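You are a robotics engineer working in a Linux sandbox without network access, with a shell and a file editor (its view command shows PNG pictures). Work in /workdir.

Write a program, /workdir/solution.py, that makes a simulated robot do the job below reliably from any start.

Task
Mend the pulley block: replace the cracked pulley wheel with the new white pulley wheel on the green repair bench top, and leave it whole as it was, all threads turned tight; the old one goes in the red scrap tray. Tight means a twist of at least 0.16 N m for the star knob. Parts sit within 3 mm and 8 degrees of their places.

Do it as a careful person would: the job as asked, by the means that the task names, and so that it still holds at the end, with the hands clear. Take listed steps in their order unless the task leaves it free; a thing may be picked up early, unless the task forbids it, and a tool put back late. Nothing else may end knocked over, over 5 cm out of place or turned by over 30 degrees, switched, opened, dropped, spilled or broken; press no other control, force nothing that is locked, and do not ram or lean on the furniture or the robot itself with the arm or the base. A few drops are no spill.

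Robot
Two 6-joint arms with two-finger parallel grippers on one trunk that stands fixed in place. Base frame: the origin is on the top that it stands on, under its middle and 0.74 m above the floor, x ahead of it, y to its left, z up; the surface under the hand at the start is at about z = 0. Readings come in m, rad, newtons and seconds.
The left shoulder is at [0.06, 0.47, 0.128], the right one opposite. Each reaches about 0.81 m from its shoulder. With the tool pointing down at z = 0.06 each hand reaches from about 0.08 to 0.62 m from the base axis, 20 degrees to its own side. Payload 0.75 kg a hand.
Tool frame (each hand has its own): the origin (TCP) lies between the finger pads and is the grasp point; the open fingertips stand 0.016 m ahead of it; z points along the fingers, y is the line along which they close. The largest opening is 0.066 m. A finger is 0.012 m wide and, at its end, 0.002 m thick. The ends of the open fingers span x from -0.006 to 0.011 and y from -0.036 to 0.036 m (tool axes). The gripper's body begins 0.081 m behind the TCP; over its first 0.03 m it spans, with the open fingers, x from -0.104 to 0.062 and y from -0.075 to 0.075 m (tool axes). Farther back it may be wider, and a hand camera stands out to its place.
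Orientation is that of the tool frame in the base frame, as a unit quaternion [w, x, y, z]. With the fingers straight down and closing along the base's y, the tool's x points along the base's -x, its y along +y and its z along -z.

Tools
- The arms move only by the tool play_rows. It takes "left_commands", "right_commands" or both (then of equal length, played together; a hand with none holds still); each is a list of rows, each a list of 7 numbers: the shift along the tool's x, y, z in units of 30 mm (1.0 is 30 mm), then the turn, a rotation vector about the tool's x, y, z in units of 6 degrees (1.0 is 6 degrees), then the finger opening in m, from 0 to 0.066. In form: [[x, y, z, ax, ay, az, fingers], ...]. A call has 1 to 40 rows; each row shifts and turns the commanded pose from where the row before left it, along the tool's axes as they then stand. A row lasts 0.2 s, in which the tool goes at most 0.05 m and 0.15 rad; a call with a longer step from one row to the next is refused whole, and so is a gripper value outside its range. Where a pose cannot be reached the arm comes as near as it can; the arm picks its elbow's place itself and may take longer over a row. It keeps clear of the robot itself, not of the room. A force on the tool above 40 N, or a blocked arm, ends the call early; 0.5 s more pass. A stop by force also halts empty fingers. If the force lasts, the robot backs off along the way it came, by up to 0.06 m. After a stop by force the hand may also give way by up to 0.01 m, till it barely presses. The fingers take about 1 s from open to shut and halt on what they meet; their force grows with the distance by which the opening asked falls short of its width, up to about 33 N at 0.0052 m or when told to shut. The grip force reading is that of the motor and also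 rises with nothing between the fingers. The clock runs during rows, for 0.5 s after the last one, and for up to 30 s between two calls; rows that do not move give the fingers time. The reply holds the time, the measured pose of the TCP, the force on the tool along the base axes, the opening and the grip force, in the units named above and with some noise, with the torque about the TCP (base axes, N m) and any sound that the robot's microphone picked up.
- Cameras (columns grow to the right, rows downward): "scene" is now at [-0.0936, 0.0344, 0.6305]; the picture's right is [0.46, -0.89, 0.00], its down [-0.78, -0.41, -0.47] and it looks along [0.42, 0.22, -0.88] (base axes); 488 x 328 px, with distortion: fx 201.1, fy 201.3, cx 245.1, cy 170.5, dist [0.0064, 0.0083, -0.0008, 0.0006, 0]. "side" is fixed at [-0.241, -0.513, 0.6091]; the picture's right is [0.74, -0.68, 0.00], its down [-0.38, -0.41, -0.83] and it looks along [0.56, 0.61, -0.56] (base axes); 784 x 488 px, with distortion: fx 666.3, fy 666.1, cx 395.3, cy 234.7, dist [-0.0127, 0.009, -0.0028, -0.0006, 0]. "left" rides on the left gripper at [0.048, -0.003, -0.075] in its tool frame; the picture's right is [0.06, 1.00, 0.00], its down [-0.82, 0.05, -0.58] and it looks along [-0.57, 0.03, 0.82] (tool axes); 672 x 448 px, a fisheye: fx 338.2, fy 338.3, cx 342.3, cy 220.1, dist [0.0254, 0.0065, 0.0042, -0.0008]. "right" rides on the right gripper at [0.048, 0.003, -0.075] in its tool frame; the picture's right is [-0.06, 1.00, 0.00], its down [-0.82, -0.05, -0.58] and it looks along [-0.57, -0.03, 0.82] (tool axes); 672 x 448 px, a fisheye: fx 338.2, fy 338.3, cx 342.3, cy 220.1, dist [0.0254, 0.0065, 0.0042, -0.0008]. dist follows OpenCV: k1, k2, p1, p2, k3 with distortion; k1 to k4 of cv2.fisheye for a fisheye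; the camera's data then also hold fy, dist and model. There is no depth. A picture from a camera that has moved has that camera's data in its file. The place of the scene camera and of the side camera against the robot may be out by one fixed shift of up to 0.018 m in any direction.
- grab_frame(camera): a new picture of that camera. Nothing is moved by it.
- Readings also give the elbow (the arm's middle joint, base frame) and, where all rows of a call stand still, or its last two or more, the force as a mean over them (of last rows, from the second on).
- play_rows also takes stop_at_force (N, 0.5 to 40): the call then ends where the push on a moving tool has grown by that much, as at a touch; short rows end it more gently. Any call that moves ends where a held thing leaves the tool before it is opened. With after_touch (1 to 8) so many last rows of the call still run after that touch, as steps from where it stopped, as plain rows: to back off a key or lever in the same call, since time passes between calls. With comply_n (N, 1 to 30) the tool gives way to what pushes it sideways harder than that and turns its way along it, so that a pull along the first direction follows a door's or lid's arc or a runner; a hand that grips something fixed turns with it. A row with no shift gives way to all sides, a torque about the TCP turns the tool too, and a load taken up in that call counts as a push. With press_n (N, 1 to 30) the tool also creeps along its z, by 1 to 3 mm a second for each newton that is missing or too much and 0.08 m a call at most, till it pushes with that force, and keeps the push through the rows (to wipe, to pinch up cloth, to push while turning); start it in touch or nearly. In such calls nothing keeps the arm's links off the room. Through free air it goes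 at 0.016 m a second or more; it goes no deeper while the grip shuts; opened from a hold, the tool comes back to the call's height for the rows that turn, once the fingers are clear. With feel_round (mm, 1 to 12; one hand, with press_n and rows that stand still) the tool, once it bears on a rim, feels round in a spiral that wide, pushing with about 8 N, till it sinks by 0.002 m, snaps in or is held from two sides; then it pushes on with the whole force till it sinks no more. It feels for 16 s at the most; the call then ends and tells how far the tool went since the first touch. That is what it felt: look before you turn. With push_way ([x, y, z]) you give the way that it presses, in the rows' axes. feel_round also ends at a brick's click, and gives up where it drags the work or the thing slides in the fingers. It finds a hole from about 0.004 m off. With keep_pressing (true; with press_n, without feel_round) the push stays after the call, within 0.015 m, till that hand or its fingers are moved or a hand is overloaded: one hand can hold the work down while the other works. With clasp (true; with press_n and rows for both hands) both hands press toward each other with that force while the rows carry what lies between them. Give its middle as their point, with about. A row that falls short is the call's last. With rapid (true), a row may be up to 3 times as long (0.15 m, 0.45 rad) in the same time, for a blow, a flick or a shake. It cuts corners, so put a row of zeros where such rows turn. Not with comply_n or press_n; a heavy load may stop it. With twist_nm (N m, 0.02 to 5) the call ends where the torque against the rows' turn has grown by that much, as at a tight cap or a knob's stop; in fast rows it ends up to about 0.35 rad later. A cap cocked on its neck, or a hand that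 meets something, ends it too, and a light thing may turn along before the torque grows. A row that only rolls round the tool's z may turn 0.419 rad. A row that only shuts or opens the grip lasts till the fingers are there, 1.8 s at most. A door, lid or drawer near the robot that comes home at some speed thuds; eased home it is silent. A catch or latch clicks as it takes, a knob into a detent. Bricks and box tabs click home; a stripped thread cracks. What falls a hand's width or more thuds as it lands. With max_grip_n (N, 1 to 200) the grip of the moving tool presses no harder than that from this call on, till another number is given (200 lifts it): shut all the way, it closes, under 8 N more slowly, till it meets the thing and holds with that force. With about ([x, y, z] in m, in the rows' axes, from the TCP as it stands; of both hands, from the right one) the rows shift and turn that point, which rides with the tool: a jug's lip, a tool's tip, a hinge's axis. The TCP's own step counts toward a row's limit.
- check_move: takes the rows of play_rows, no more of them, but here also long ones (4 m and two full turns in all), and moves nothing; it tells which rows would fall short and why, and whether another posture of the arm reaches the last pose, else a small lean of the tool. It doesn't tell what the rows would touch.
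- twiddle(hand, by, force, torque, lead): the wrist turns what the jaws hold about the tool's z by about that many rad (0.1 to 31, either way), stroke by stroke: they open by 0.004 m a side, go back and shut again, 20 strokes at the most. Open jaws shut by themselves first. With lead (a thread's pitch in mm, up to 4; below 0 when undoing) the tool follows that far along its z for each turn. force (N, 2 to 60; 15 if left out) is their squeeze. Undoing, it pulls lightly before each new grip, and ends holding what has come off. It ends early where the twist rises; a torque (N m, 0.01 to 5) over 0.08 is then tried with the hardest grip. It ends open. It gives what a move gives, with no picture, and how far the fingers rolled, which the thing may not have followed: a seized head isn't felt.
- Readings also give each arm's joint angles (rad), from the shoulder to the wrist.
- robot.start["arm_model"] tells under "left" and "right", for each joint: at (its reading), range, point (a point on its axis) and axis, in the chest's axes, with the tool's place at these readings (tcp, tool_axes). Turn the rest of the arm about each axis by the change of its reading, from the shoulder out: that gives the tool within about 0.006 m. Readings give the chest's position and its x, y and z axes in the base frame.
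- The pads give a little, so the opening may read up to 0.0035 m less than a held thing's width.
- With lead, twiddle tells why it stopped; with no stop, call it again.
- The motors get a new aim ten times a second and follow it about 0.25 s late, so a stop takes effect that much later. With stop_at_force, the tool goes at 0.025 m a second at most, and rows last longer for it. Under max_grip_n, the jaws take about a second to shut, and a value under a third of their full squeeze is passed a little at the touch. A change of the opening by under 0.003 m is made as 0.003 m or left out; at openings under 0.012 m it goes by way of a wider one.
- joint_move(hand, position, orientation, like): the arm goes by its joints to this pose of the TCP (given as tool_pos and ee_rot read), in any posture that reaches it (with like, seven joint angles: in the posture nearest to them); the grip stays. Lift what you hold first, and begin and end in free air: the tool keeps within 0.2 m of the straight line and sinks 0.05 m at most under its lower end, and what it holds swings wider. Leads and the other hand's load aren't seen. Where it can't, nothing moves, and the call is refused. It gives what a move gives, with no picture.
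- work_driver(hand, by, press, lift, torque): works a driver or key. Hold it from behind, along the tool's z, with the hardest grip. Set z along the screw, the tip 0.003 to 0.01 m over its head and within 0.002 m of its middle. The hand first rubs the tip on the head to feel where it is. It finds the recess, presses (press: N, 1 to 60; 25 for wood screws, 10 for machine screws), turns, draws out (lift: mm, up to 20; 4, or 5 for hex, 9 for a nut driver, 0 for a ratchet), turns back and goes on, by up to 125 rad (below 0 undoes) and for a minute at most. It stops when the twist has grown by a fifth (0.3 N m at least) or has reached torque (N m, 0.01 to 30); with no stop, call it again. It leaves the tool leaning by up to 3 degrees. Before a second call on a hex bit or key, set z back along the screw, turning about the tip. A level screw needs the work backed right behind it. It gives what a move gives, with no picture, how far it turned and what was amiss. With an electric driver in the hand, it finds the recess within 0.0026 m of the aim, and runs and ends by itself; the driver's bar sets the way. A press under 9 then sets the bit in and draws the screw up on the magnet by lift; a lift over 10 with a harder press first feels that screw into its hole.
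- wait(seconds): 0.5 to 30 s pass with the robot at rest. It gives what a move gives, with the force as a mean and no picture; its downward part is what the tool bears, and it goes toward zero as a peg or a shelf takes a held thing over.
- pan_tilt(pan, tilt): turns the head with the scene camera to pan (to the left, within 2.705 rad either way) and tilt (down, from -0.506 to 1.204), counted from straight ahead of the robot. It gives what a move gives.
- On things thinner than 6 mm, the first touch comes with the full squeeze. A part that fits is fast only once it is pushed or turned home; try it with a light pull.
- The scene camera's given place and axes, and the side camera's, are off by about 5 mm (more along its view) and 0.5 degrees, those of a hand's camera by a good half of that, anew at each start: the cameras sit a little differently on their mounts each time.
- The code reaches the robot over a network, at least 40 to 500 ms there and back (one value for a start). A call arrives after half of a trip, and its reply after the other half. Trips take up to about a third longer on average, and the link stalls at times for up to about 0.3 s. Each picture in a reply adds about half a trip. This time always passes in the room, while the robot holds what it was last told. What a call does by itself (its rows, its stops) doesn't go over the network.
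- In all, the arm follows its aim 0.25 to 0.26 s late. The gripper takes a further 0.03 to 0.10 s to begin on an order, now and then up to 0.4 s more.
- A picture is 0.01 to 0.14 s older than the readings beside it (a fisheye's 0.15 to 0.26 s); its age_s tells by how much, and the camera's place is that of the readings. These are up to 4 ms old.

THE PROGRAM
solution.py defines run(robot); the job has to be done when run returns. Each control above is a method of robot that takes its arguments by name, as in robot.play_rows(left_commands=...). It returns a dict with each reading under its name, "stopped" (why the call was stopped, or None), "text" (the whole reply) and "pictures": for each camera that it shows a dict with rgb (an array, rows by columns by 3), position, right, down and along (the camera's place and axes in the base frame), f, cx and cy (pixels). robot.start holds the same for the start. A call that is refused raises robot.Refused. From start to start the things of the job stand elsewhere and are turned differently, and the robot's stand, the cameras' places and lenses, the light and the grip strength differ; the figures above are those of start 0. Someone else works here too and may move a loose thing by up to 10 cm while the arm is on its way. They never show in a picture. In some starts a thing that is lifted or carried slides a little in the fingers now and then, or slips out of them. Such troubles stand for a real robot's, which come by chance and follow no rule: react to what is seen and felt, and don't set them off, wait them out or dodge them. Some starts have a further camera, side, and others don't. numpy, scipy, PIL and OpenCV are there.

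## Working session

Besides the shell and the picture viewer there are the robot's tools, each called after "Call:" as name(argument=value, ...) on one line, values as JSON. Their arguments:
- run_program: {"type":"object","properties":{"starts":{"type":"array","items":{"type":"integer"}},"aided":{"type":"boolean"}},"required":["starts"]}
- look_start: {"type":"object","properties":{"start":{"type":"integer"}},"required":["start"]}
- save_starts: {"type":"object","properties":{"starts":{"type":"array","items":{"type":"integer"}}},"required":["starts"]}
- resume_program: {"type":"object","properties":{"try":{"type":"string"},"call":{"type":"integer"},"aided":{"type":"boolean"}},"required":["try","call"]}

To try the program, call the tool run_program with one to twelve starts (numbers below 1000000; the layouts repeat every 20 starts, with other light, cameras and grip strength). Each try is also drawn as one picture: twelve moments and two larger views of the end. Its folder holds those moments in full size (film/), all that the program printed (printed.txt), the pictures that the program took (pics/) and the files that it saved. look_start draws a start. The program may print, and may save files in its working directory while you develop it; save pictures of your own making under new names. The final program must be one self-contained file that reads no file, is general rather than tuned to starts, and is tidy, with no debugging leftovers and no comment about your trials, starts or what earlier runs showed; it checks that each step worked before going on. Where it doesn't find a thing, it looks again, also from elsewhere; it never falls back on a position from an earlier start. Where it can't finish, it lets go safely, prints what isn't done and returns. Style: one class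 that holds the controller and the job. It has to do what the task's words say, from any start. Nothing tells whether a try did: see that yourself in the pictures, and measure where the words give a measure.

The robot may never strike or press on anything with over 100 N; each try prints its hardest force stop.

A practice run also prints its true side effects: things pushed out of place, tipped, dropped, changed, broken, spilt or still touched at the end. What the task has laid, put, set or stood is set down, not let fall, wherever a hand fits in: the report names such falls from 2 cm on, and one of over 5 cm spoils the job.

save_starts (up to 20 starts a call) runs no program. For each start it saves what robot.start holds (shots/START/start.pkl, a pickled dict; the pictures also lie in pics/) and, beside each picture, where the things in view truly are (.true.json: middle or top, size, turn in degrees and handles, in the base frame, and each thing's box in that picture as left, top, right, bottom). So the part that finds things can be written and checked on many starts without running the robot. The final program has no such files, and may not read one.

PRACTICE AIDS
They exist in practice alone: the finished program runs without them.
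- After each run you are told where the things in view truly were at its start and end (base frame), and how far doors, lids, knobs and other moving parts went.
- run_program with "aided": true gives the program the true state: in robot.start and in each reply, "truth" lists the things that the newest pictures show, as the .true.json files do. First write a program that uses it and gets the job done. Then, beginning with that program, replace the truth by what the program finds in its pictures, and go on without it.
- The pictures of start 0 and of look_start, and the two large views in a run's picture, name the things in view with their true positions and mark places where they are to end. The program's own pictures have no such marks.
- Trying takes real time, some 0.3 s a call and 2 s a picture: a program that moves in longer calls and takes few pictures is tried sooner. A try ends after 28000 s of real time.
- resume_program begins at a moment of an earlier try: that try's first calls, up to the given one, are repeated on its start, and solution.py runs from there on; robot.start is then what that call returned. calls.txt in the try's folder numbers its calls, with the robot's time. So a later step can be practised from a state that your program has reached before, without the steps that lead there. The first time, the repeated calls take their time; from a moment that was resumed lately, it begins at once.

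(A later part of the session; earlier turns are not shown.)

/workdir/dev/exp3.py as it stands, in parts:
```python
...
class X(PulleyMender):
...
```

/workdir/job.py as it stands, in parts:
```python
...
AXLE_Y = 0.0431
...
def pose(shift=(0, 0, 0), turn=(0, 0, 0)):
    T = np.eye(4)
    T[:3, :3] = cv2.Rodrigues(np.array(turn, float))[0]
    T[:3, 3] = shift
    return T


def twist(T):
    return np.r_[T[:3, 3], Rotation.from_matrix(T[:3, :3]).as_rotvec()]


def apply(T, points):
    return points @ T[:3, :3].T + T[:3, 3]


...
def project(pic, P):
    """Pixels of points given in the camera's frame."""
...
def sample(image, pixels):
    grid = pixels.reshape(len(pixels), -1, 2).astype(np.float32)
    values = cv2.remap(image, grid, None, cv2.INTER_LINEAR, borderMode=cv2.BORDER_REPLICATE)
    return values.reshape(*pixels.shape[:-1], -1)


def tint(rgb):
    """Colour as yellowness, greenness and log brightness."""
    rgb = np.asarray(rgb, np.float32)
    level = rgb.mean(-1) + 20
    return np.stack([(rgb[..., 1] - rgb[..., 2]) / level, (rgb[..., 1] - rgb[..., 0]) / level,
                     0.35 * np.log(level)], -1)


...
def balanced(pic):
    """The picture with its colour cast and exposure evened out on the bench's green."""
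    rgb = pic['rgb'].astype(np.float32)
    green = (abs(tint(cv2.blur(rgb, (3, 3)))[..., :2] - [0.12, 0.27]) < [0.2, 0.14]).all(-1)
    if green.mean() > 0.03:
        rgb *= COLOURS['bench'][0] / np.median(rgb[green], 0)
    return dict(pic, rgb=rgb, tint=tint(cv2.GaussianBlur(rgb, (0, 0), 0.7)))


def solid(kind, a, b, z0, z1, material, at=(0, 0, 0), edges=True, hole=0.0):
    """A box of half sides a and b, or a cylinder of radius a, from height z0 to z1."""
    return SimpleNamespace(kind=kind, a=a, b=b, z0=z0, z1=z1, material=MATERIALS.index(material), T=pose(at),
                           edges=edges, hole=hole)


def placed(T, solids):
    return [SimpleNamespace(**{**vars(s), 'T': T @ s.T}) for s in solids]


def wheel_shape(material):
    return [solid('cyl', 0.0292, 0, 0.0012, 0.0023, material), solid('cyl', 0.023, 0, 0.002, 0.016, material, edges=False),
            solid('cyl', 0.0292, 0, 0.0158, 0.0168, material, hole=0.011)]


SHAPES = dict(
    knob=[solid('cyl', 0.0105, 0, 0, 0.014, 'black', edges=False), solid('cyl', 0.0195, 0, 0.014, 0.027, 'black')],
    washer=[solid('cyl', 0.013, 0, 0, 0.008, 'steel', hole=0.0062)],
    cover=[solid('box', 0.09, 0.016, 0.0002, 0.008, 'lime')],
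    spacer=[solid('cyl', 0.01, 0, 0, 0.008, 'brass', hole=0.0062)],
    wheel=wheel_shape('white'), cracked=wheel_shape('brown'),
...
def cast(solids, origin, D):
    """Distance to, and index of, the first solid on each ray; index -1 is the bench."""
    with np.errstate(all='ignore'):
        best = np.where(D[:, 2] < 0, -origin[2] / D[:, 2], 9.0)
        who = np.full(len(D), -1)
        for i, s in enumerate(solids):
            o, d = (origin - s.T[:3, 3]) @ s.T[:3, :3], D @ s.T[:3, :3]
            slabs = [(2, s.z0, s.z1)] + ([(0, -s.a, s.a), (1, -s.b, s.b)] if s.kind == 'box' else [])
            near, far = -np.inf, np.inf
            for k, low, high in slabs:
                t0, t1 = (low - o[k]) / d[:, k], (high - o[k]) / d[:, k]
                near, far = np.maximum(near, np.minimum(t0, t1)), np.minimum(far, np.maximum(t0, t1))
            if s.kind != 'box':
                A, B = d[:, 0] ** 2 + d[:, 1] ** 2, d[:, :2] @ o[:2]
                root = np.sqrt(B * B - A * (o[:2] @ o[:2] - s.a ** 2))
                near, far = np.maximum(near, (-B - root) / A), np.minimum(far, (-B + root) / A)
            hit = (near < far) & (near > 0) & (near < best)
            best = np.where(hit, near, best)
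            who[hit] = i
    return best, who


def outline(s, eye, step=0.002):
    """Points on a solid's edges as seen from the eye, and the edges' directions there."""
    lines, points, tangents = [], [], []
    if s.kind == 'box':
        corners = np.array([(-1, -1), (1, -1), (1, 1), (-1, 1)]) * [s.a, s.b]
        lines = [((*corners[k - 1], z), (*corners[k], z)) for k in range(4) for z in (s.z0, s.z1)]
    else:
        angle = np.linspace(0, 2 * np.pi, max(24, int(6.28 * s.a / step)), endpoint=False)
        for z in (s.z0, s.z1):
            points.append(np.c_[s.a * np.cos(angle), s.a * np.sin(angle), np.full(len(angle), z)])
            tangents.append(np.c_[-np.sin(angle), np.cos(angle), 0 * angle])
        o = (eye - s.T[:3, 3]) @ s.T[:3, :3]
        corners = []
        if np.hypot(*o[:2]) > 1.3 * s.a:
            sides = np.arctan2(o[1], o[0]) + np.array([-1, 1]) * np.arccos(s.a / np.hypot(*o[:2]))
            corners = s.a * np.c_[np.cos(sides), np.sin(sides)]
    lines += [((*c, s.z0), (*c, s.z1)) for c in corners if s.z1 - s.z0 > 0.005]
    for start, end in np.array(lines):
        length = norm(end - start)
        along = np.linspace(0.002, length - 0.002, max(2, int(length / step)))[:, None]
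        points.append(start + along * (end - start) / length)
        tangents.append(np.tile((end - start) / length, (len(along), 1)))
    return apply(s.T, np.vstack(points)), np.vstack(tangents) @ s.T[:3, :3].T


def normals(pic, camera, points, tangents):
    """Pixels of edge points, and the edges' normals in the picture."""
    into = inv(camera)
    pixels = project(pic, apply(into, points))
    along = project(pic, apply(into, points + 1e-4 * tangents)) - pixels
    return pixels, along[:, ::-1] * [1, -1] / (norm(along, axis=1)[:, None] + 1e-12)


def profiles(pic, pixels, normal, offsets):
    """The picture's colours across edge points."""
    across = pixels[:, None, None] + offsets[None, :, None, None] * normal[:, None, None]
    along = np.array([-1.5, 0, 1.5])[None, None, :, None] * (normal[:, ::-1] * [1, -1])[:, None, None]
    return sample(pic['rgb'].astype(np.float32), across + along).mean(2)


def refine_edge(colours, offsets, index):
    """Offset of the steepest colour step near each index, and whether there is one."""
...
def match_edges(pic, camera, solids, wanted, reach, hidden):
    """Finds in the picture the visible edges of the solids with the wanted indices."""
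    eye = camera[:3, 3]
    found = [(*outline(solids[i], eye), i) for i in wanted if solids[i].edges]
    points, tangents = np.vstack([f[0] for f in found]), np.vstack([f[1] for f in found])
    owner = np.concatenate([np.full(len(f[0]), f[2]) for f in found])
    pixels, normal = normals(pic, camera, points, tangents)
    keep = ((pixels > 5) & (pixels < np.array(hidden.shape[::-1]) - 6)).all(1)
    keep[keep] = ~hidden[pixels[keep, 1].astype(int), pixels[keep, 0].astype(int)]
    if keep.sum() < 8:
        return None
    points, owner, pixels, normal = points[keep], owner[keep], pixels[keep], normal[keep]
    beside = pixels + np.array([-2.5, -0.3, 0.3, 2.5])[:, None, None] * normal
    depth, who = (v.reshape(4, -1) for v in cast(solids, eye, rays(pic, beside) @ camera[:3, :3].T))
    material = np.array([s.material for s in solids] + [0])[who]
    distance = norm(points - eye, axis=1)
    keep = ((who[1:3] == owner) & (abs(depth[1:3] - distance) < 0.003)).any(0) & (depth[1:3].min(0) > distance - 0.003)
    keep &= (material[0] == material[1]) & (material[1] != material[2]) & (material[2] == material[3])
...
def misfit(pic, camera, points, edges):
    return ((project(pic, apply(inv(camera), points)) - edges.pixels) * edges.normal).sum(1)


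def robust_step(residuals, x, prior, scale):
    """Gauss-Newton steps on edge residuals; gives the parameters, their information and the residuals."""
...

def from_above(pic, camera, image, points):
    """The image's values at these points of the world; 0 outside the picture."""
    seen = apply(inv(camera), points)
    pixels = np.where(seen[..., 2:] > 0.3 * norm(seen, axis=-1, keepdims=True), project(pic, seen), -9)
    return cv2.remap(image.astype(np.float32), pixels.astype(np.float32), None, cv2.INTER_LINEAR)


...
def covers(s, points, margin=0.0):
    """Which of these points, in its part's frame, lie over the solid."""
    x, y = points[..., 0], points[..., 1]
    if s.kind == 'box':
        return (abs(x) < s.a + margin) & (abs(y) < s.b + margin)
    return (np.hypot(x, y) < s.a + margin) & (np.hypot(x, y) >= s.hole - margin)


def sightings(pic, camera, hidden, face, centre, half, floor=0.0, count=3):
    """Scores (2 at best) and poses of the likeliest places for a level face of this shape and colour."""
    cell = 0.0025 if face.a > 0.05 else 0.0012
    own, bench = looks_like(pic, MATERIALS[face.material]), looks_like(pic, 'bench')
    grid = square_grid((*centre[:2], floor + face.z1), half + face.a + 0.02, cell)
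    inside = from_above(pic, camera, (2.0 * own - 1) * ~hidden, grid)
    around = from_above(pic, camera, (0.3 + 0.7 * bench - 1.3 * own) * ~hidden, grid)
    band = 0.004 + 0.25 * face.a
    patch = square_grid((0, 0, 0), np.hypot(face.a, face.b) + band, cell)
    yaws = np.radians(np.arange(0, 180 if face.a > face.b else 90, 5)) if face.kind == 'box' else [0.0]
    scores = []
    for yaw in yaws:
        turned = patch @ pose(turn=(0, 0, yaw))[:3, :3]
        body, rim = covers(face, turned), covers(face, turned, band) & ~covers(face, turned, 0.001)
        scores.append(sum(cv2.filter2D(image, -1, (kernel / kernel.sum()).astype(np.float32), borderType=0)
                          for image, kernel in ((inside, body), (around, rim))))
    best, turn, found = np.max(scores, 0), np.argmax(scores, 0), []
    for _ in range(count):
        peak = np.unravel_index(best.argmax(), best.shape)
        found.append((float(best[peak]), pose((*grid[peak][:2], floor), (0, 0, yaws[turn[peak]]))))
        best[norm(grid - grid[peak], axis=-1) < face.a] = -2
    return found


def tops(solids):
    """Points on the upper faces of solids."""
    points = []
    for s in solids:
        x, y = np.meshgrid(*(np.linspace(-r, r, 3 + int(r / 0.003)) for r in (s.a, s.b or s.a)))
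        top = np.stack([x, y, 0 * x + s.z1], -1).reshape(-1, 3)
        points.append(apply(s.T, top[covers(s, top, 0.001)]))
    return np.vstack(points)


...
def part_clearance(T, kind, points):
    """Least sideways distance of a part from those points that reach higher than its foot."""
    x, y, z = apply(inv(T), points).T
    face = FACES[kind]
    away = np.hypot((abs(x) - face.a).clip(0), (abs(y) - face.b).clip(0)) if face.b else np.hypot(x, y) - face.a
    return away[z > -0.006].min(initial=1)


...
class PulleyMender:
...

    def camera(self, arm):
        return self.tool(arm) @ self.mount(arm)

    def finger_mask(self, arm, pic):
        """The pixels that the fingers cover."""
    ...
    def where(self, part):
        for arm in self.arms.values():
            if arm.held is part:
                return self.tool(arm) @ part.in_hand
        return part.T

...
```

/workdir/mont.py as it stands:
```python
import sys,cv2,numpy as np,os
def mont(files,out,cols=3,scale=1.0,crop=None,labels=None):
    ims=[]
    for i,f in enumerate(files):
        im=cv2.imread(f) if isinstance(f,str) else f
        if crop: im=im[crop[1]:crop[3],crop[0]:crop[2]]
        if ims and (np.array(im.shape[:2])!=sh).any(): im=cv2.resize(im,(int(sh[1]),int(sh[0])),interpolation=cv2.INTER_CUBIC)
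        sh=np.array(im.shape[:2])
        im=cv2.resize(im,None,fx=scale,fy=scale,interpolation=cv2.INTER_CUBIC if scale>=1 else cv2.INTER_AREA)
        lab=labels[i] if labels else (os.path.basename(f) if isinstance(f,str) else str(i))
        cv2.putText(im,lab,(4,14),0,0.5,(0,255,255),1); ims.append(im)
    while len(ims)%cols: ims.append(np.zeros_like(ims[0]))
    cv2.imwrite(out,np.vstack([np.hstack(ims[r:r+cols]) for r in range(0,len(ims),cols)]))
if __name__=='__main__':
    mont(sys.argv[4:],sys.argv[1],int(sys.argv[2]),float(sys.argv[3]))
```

View /workdir/runs/009_start0/film.png

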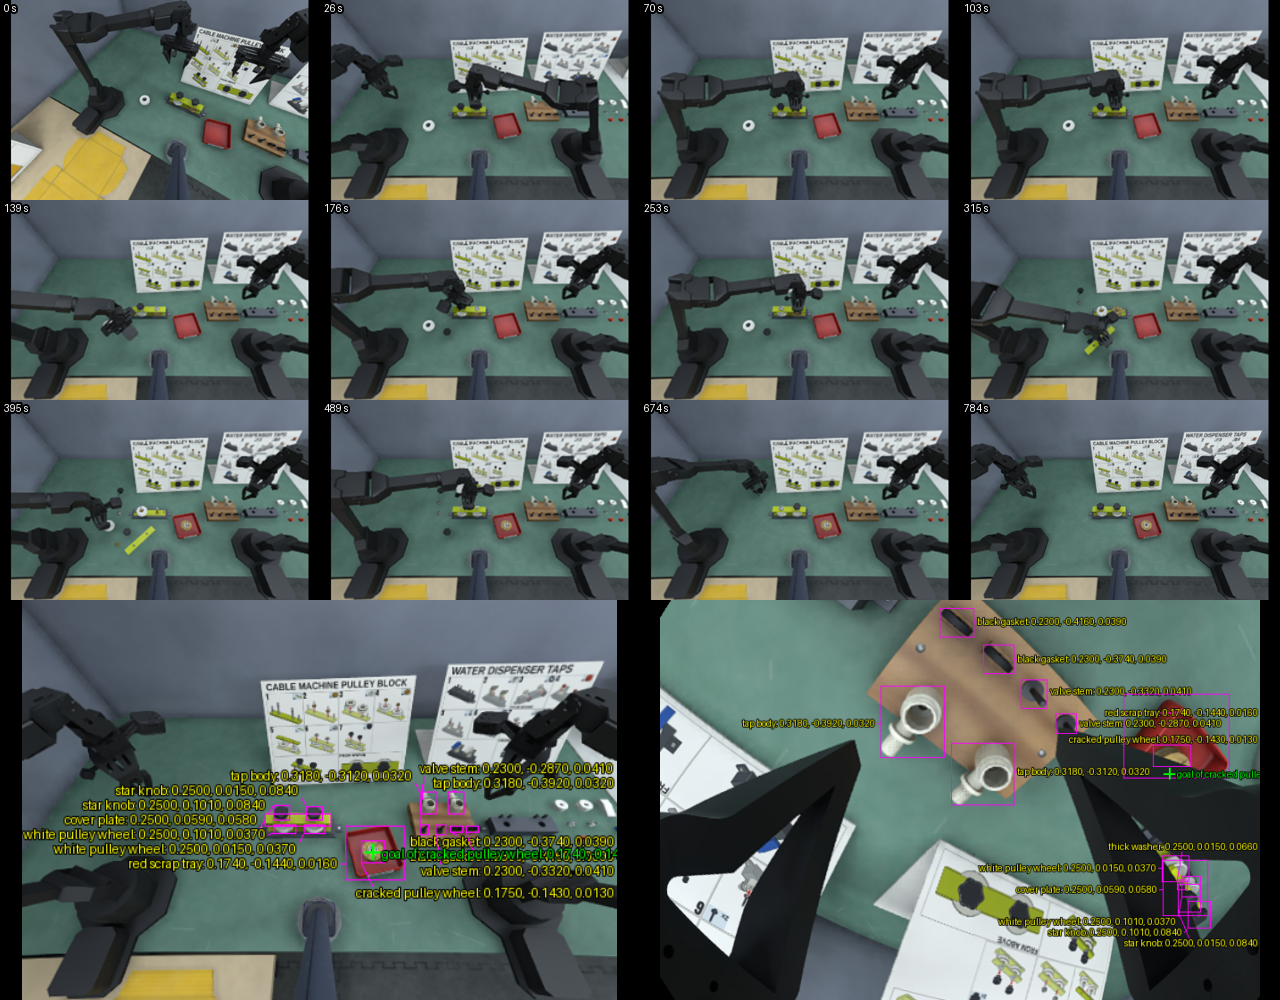

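View /workdir/view/a.png

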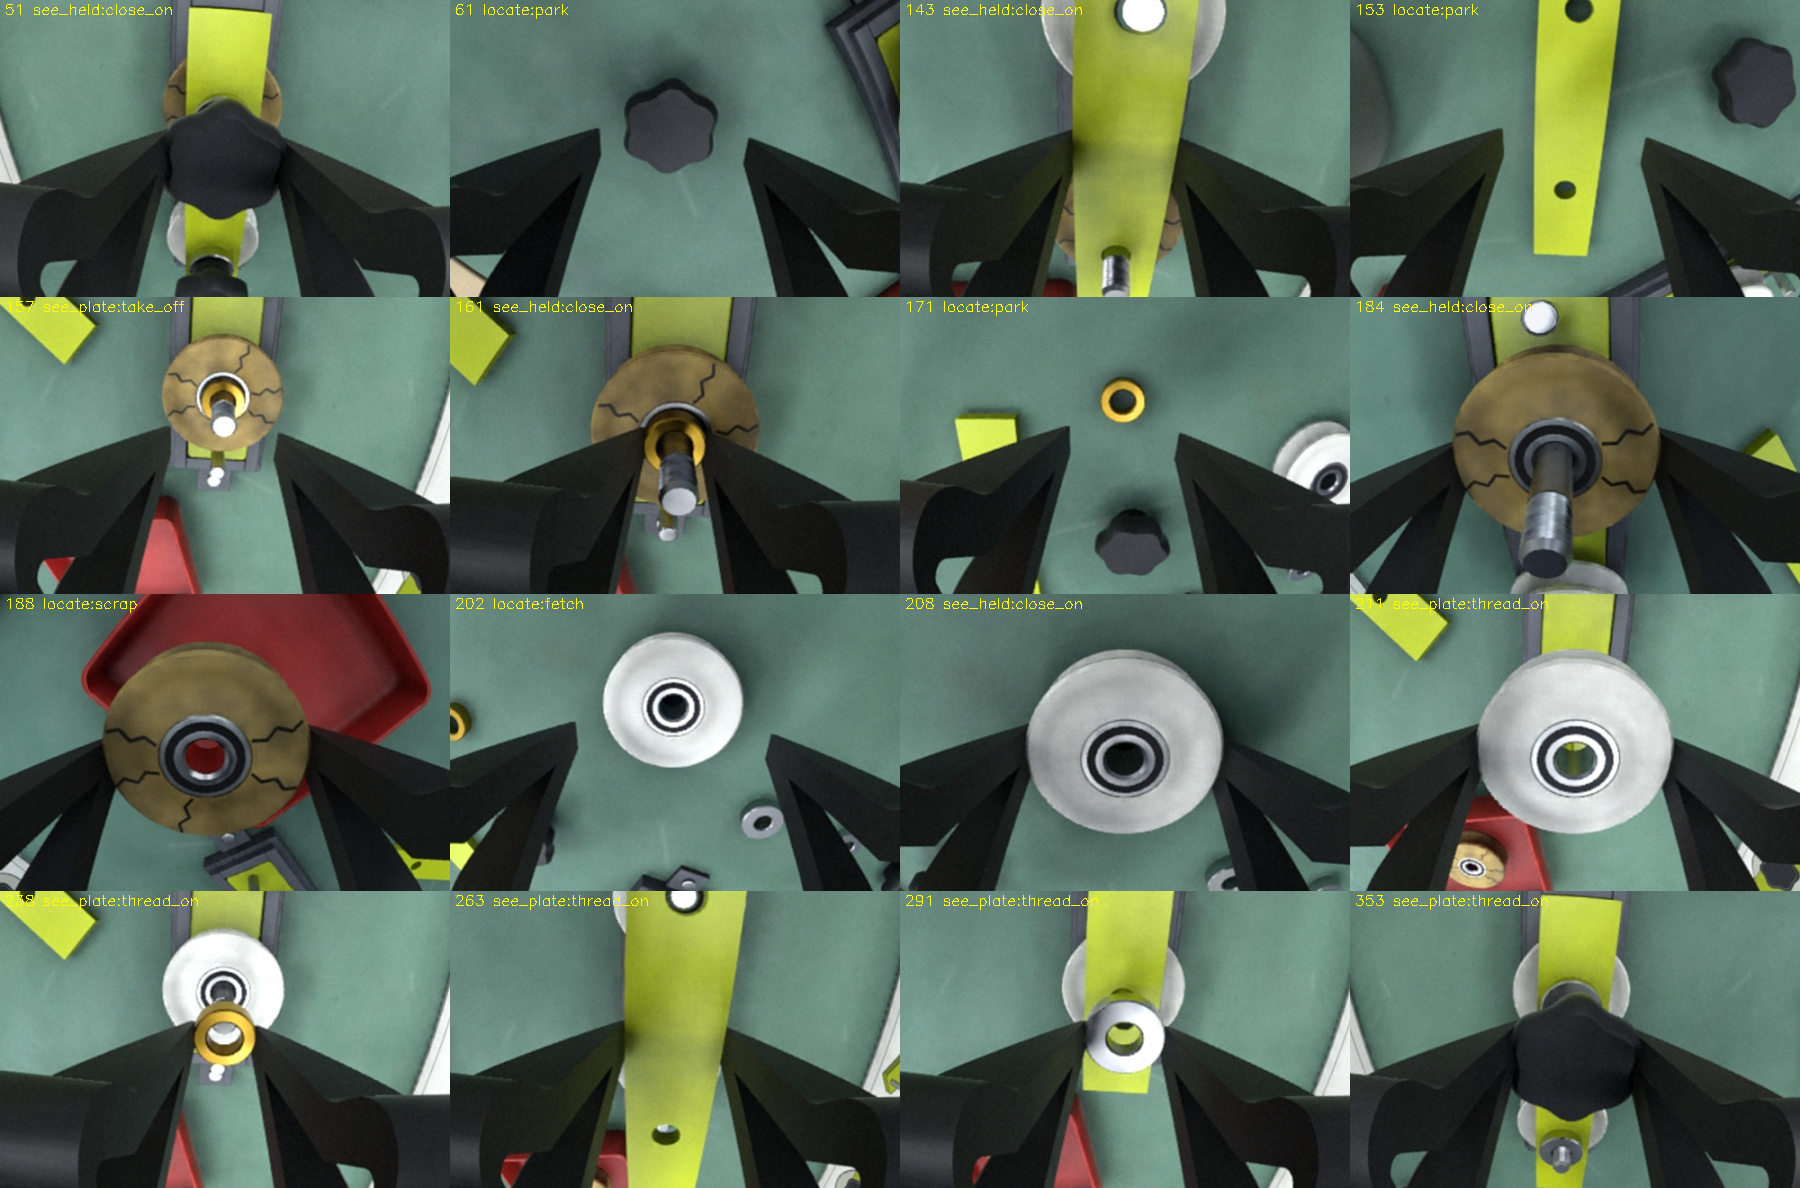

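```bash
cd /workdir; python3 - <<'E'
s=open('job.py').read()
s=s.replace('''    """A box of half sides a and b, or a cylinder of radius a, from height z0 to z1."""''','''    """A box of half sides a and b, a cylinder of radius a, or a star whose six lobes stand out from radius a
    by b; from height z0 to z1."""''')
s=s.replace('''            if s.kind != 'box':
                A, B =''','''            if s.kind == 'star':
                levels = (np.linspace(s.z0, s.z1, 4)[:, None] - o[2]) / d[:, 2]
                near = np.where(covers(s, o + levels[..., None] * d), levels, np.inf).min(0)
                far = near + 1e-4
            elif s.kind == 'cyl':
                A, B =''')
s=s.replace('''        for z in (s.z0, s.z1):
            points.append(np.c_[s.a * np.cos(angle), s.a * np.sin(angle), np.full(len(angle), z)])
            tangents.append(np.c_[-np.sin(angle), np.cos(angle), 0 * angle])
        o = (eye - s.T[:3, 3]) @ s.T[:3, :3]
        corners = []
        if np.hypot(*o[:2]) > 1.3 * s.a:''','''        for radius, z in [(s.a, z) for z in {s.z0, s.z1}] + [(s.hole, s.z1)] * (s.hole > 0):
            rim, next_rim = ((radius + s.b * np.cos(6 * t))[:, None] * np.c_[np.cos(t), np.sin(t), 0 * t] + [0, 0, z]
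                             for t in (angle, angle + 1e-4))
            points.append(rim)
            tangents.append((next_rim - rim) / norm(next_rim - rim, axis=1)[:, None])
        o = (eye - s.T[:3, 3]) @ s.T[:3, :3]
        corners = []
        if np.hypot(*o[:2]) > 1.3 * s.a and s.kind == 'cyl':''')
s=s.replace("    return (np.hypot(x, y) < s.a + margin) & (np.hypot(x, y) >= s.hole - margin)","    lobes = s.b * np.cos(6 * np.arctan2(y, x)) if s.kind == 'star' else 0\n    return (np.hypot(x, y) < s.a + lobes + margin) & (np.hypot(x, y) >= s.hole - margin)")
s=s.replace("for r in (s.a, s.b or s.a)))","for r in ((s.a, s.b) if s.kind == 'box' else (s.a + s.b,) * 2)))")
s=s.replace('''    away = np.hypot((abs(x) - face.a).clip(0), (abs(y) - face.b).clip(0)) if face.b else np.hypot(x, y) - face.a
    return away[z > -0.006].min(initial=1)''','''    if face.kind == 'box':
        return np.hypot((abs(x) - face.a).clip(0), (abs(y) - face.b).clip(0))[z > -0.006].min(initial=1)
    return np.hypot(x, y)[z > -0.006].min(initial=1) - face.a - face.b''')
s=s.replace("    return dict(pic, rgb=rgb, tint=tint(cv2.GaussianBlur(rgb, (0, 0), 0.7)))","""    smooth = cv2.GaussianBlur(np.sqrt(rgb), (0, 0), 1.3)
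    slopes = np.dstack([cv2.Sobel(smooth, -1, 1, 0, scale=1 / 8), cv2.Sobel(smooth, -1, 0, 1, scale=1 / 8)])
    return dict(pic, rgb=rgb, tint=tint(cv2.GaussianBlur(rgb, (0, 0), 0.7)), slopes=slopes)""")
s=s.replace('''def from_above(''','''def inside(pixels, hidden):
    """Which pixels lie in the picture and are not hidden."""
    size = np.array(hidden.shape[::-1])
    column, row = np.moveaxis(pixels.clip(0, size - 1).astype(int), -1, 0)
    return ((pixels > 4) & (pixels < size - 5)).all(-1) & ~hidden[row, column]


def rims(own, others, eye):
    """The points on the edges of these solids that the eye can see, and the edges' directions there."""
    points, tangents = map(np.vstack, zip(*(outline(s, eye) for s in own if s.edges)))
    distance = norm(points - eye, axis=1)
    seen = cast(own + others, eye, (points - eye) / distance[:, None])[0] > distance - 0.0008
    return points[seen], tangents[seen]


def edge_scores(view, solids, poses):
    """How much of their outline the solids show in the picture at each of these poses, which are near one another."""
    points, tangents = rims(solids, placed(inv(poses[0]), view.solids), apply(inv(poses[0]), view.camera[:3, 3]))
    if len(points) < 10:
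        return np.zeros(len(poses))
    step = 1 + len(points) // 120
    into = inv(view.camera) @ poses
    pixels, ahead = (project(view.pic, np.einsum('gjk,nk->gnj', into[:, :3, :3], p[::step]) + into[:, None, :3, 3])
                     for p in (points, points + 1e-4 * tangents))
    along = (ahead - pixels) / (norm(ahead - pixels, axis=-1, keepdims=True) + 1e-12)
    slopes = np.stack([sample(view.pic['slopes'][..., k:k + 3], pixels) for k in (0, 3)], -1)
    across, lengthwise = (norm(np.einsum('gnck,gnk->gnc', slopes, d), axis=-1) for d in (along[..., ::-1] * [1, -1], along))
    strength = np.tanh(((across - 1.5 * lengthwise) / 0.6).clip(0))
    return np.where(inside(pixels, view.hidden), strength, 0.2).mean(1)


def match_rims(view, own, reach):
    """Finds, for each visible edge point of these solids, the strongest colour step near it."""
    points, tangents = rims(own, view.solids, view.camera[:3, 3])
    pixels, normal = normals(view.pic, view.camera, points, tangents)
    keep = inside(pixels, view.hidden)
    if keep.sum() < 10:
        return None
    points, pixels, normal = points[keep], pixels[keep], normal[keep]
    offsets = np.arange(-reach - 4, reach + 4.01, 0.5)
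    colours = profiles(view.pic, pixels, normal, offsets)
    slope = 2 * norm(gaussian_filter1d(np.sqrt(colours), 1.5, axis=1, order=1), axis=2)
    score = (slope * np.exp(-0.5 * (offsets / reach) ** 2))[:, 8:-8]
    offset, good = refine_edge(colours, offsets, score.argmax(1) + 8)
    good &= score.max(1) > 0.3
    return SimpleNamespace(points=points[good], normal=normal[good], tried=len(points),
                           pixels=(pixels + offset[:, None] * normal)[good])


def poses_about(T, spans, steps):
    """T, and a lattice of poses shifted and turned along its own axes."""
    lattice = np.stack(np.meshgrid(*(np.arange(-round(span / step), round(span / step) + 1) * step
                                     for span, step in zip(spans, steps))), -1).reshape(-1, 6)
    moves = np.tile(np.eye(4), (len(lattice) + 1, 1, 1))
    moves[1:, :3, 3], moves[1:, :3, :3] = lattice[:, :3], Rotation.from_rotvec(lattice[:, 3:]).as_matrix()
    return T @ moves


def fit_rims(views, solids, T, spread):
    """The pose near T at which the solids' edges lie on the pictures', and the share of them that do."""
    x, prior = np.zeros(6), np.diag(np.maximum(spread, 1e-6) ** -2.0)
    for reach in (2.5, 2, 1.5):
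        now = T @ pose(x[:3], x[3:])
        matches = [(view, edges) for view in views if (edges := match_rims(view, placed(now, solids), reach))]
        if sum(len(edges.points) for _, edges in matches) < 12:
            return T, 0.0
        x, _, r = robust_step(lambda v: np.concatenate([
            misfit(view.pic, view.camera, apply(T @ pose(v[:3], v[3:]) @ inv(now), edges.points), edges)
            for view, edges in matches]), x, prior, 0.3 * reach)
    return T @ pose(x[:3], x[3:]), (abs(r) < 0.9).sum() / max(30, sum(edges.tried for _, edges in matches))


def from_above(''')
s=s.replace("    inside = from_above(pic, camera, (2.0 * own","    within = from_above(pic, camera, (2.0 * own").replace("((inside, body), (around, rim))","((within, body), (around, rim))")
s=s.replace('''    keep = ((pixels > 5) & (pixels < np.array(hidden.shape[::-1]) - 6)).all(1)
    keep[keep] = ~hidden[pixels[keep, 1].astype(int), pixels[keep, 0].astype(int)]
''','''    keep = inside(pixels, hidden)
''')
s=s.replace("knob=[solid('cyl', 0.0105, 0, 0, 0.014, 'black', edges=False), solid('cyl', 0.0195, 0, 0.014, 0.027, 'black')]","knob=[solid('cyl', 0.0105, 0, 0, 0.014, 'black'), solid('star', 0.0189, 0.0016, 0.016, 0.025, 'black')]")
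s=s.replace("cover=[solid('box', 0.09, 0.016, 0.0002, 0.008, 'lime')]","cover=[solid('cyl', 0.0062, 0, 0.008, 0.008, 'lime', (x, 0, 0)) for x in (-AXLE_Y, AXLE_Y)]\n    + [solid('box', 0.09, 0.016, 0.0002, 0.008, 'lime')]")
s=s.replace("solid('cyl', 0.0292, 0, 0.0158, 0.0168, material, hole=0.011)]","solid('cyl', 0.0292, 0, 0.0158, 0.0168, material, hole=0.0125)]")
s=s.replace('''    def camera(self, arm):''','''    def view(self, arm, pic, without=()):
        """A hand's picture with its camera's pose, what the fingers hide, and the known solids."""
        return SimpleNamespace(pic=pic, camera=self.camera(arm), hidden=self.finger_mask(arm, pic),
                               solids=self.solids(without))

    def camera(self, arm):''')
open('job.py','w').write(s)
E
cat > dev/off.py <<'E'
from exp3 import *
from mont import mont
import glob,job
def load(run,n):
    d=pickle.load(open(f'/workdir/runs/{run}/look{n:03d}.pkl','rb'));j=X.__new__(X);vars(j).update(d['state']);j.robot=SimpleNamespace(truth=d['truth'],n=n)
    return j,j.arms[d['arm']],balanced(d['pic']),d['tag']
def ov(v,solids,z=4,half=70,c=None):
    P,_=rims(solids,v.solids,v.camera[:3,3]);p=project(v.pic,apply(inv(v.camera),P));p=p[inside(p,v.hidden)]
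    c=np.clip((p.mean(0) if c is None else np.array(c)).astype(int),half,np.array([672,448])-half);im=v.pic['rgb'].clip(0,255)[c[1]-half:c[1]+half,c[0]-half:c[0]+half,::-1]
    im=cv2.resize((255*(im/255)**.7).astype(np.uint8),None,fx=z,fy=z,interpolation=cv2.INTER_CUBIC)
    for q in p: cv2.circle(im,tuple(np.rint((q-c+half+.5)*z-.5).astype(int)),1,(255,0,255),-1)
    return im
E
cat > dev/k1.py <<'E'
from off import *
ims=[]
for n,k in((61,-1),(339,-1),(96,1),(31,-1),(51,-1),(347,-1),(353,-1),(389,-1)):
    j,a,pic,tag=load('009_start0',n);p=j.parts['knob',k];v=j.view(a,pic,[p]);T=j.where(p)
    sp=[.002,.002,0,0,0,.55] if a.held is not p else [.002,0,.003,0,.05,0]
    H=poses_about(T,sp,[.0007]*3+[.05]*3);sc=edge_scores(v,SHAPES['knob'],H);T1=H[sc.argmax()]
    T2,q=fit_rims([v],SHAPES['knob'],T1,np.array(sp));print(n,sc.max(),twist(inv(T)@T2)*1e3,q);ims.append(ov(v,placed(T2,SHAPES['knob']),3,80))
mont(ims,'/workdir/view/a.png',4)
E
cd dev; python3 k1.py
```

```text
61 0.7389385314405497 [ -0.12   0.15  -0.     0.    -0.   -10.22] 0.6125
339 0.6901944677229522 [-1.4   0.22 -0.    0.   -0.    9.88] 0.5875
96 0.7011073139794434 [ -0.01  -0.11   0.     0.    -0.   -61.31] 0.5925925925925926
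31 0.7184630128793082 [ 0.67 -0.31 -0.    0.   -0.    3.83] 0.525
51 0.5139033690957417 [   2.14   -0.     -0.77    0.   -120.09    0.  ] 0.42105263157894735
347 0.4810349942048783 [-0.62  0.   -0.68 -0.    4.7  -0.  ] 0.5769230769230769
353 0.48948173907722925 [ -0.53   0.    -0.48  -0.   -32.19   0.  ] 0.39622641509433965
389 0.8308806524963285 [ -0.83   0.92  -0.     0.     0.   118.65] 0.4625
```

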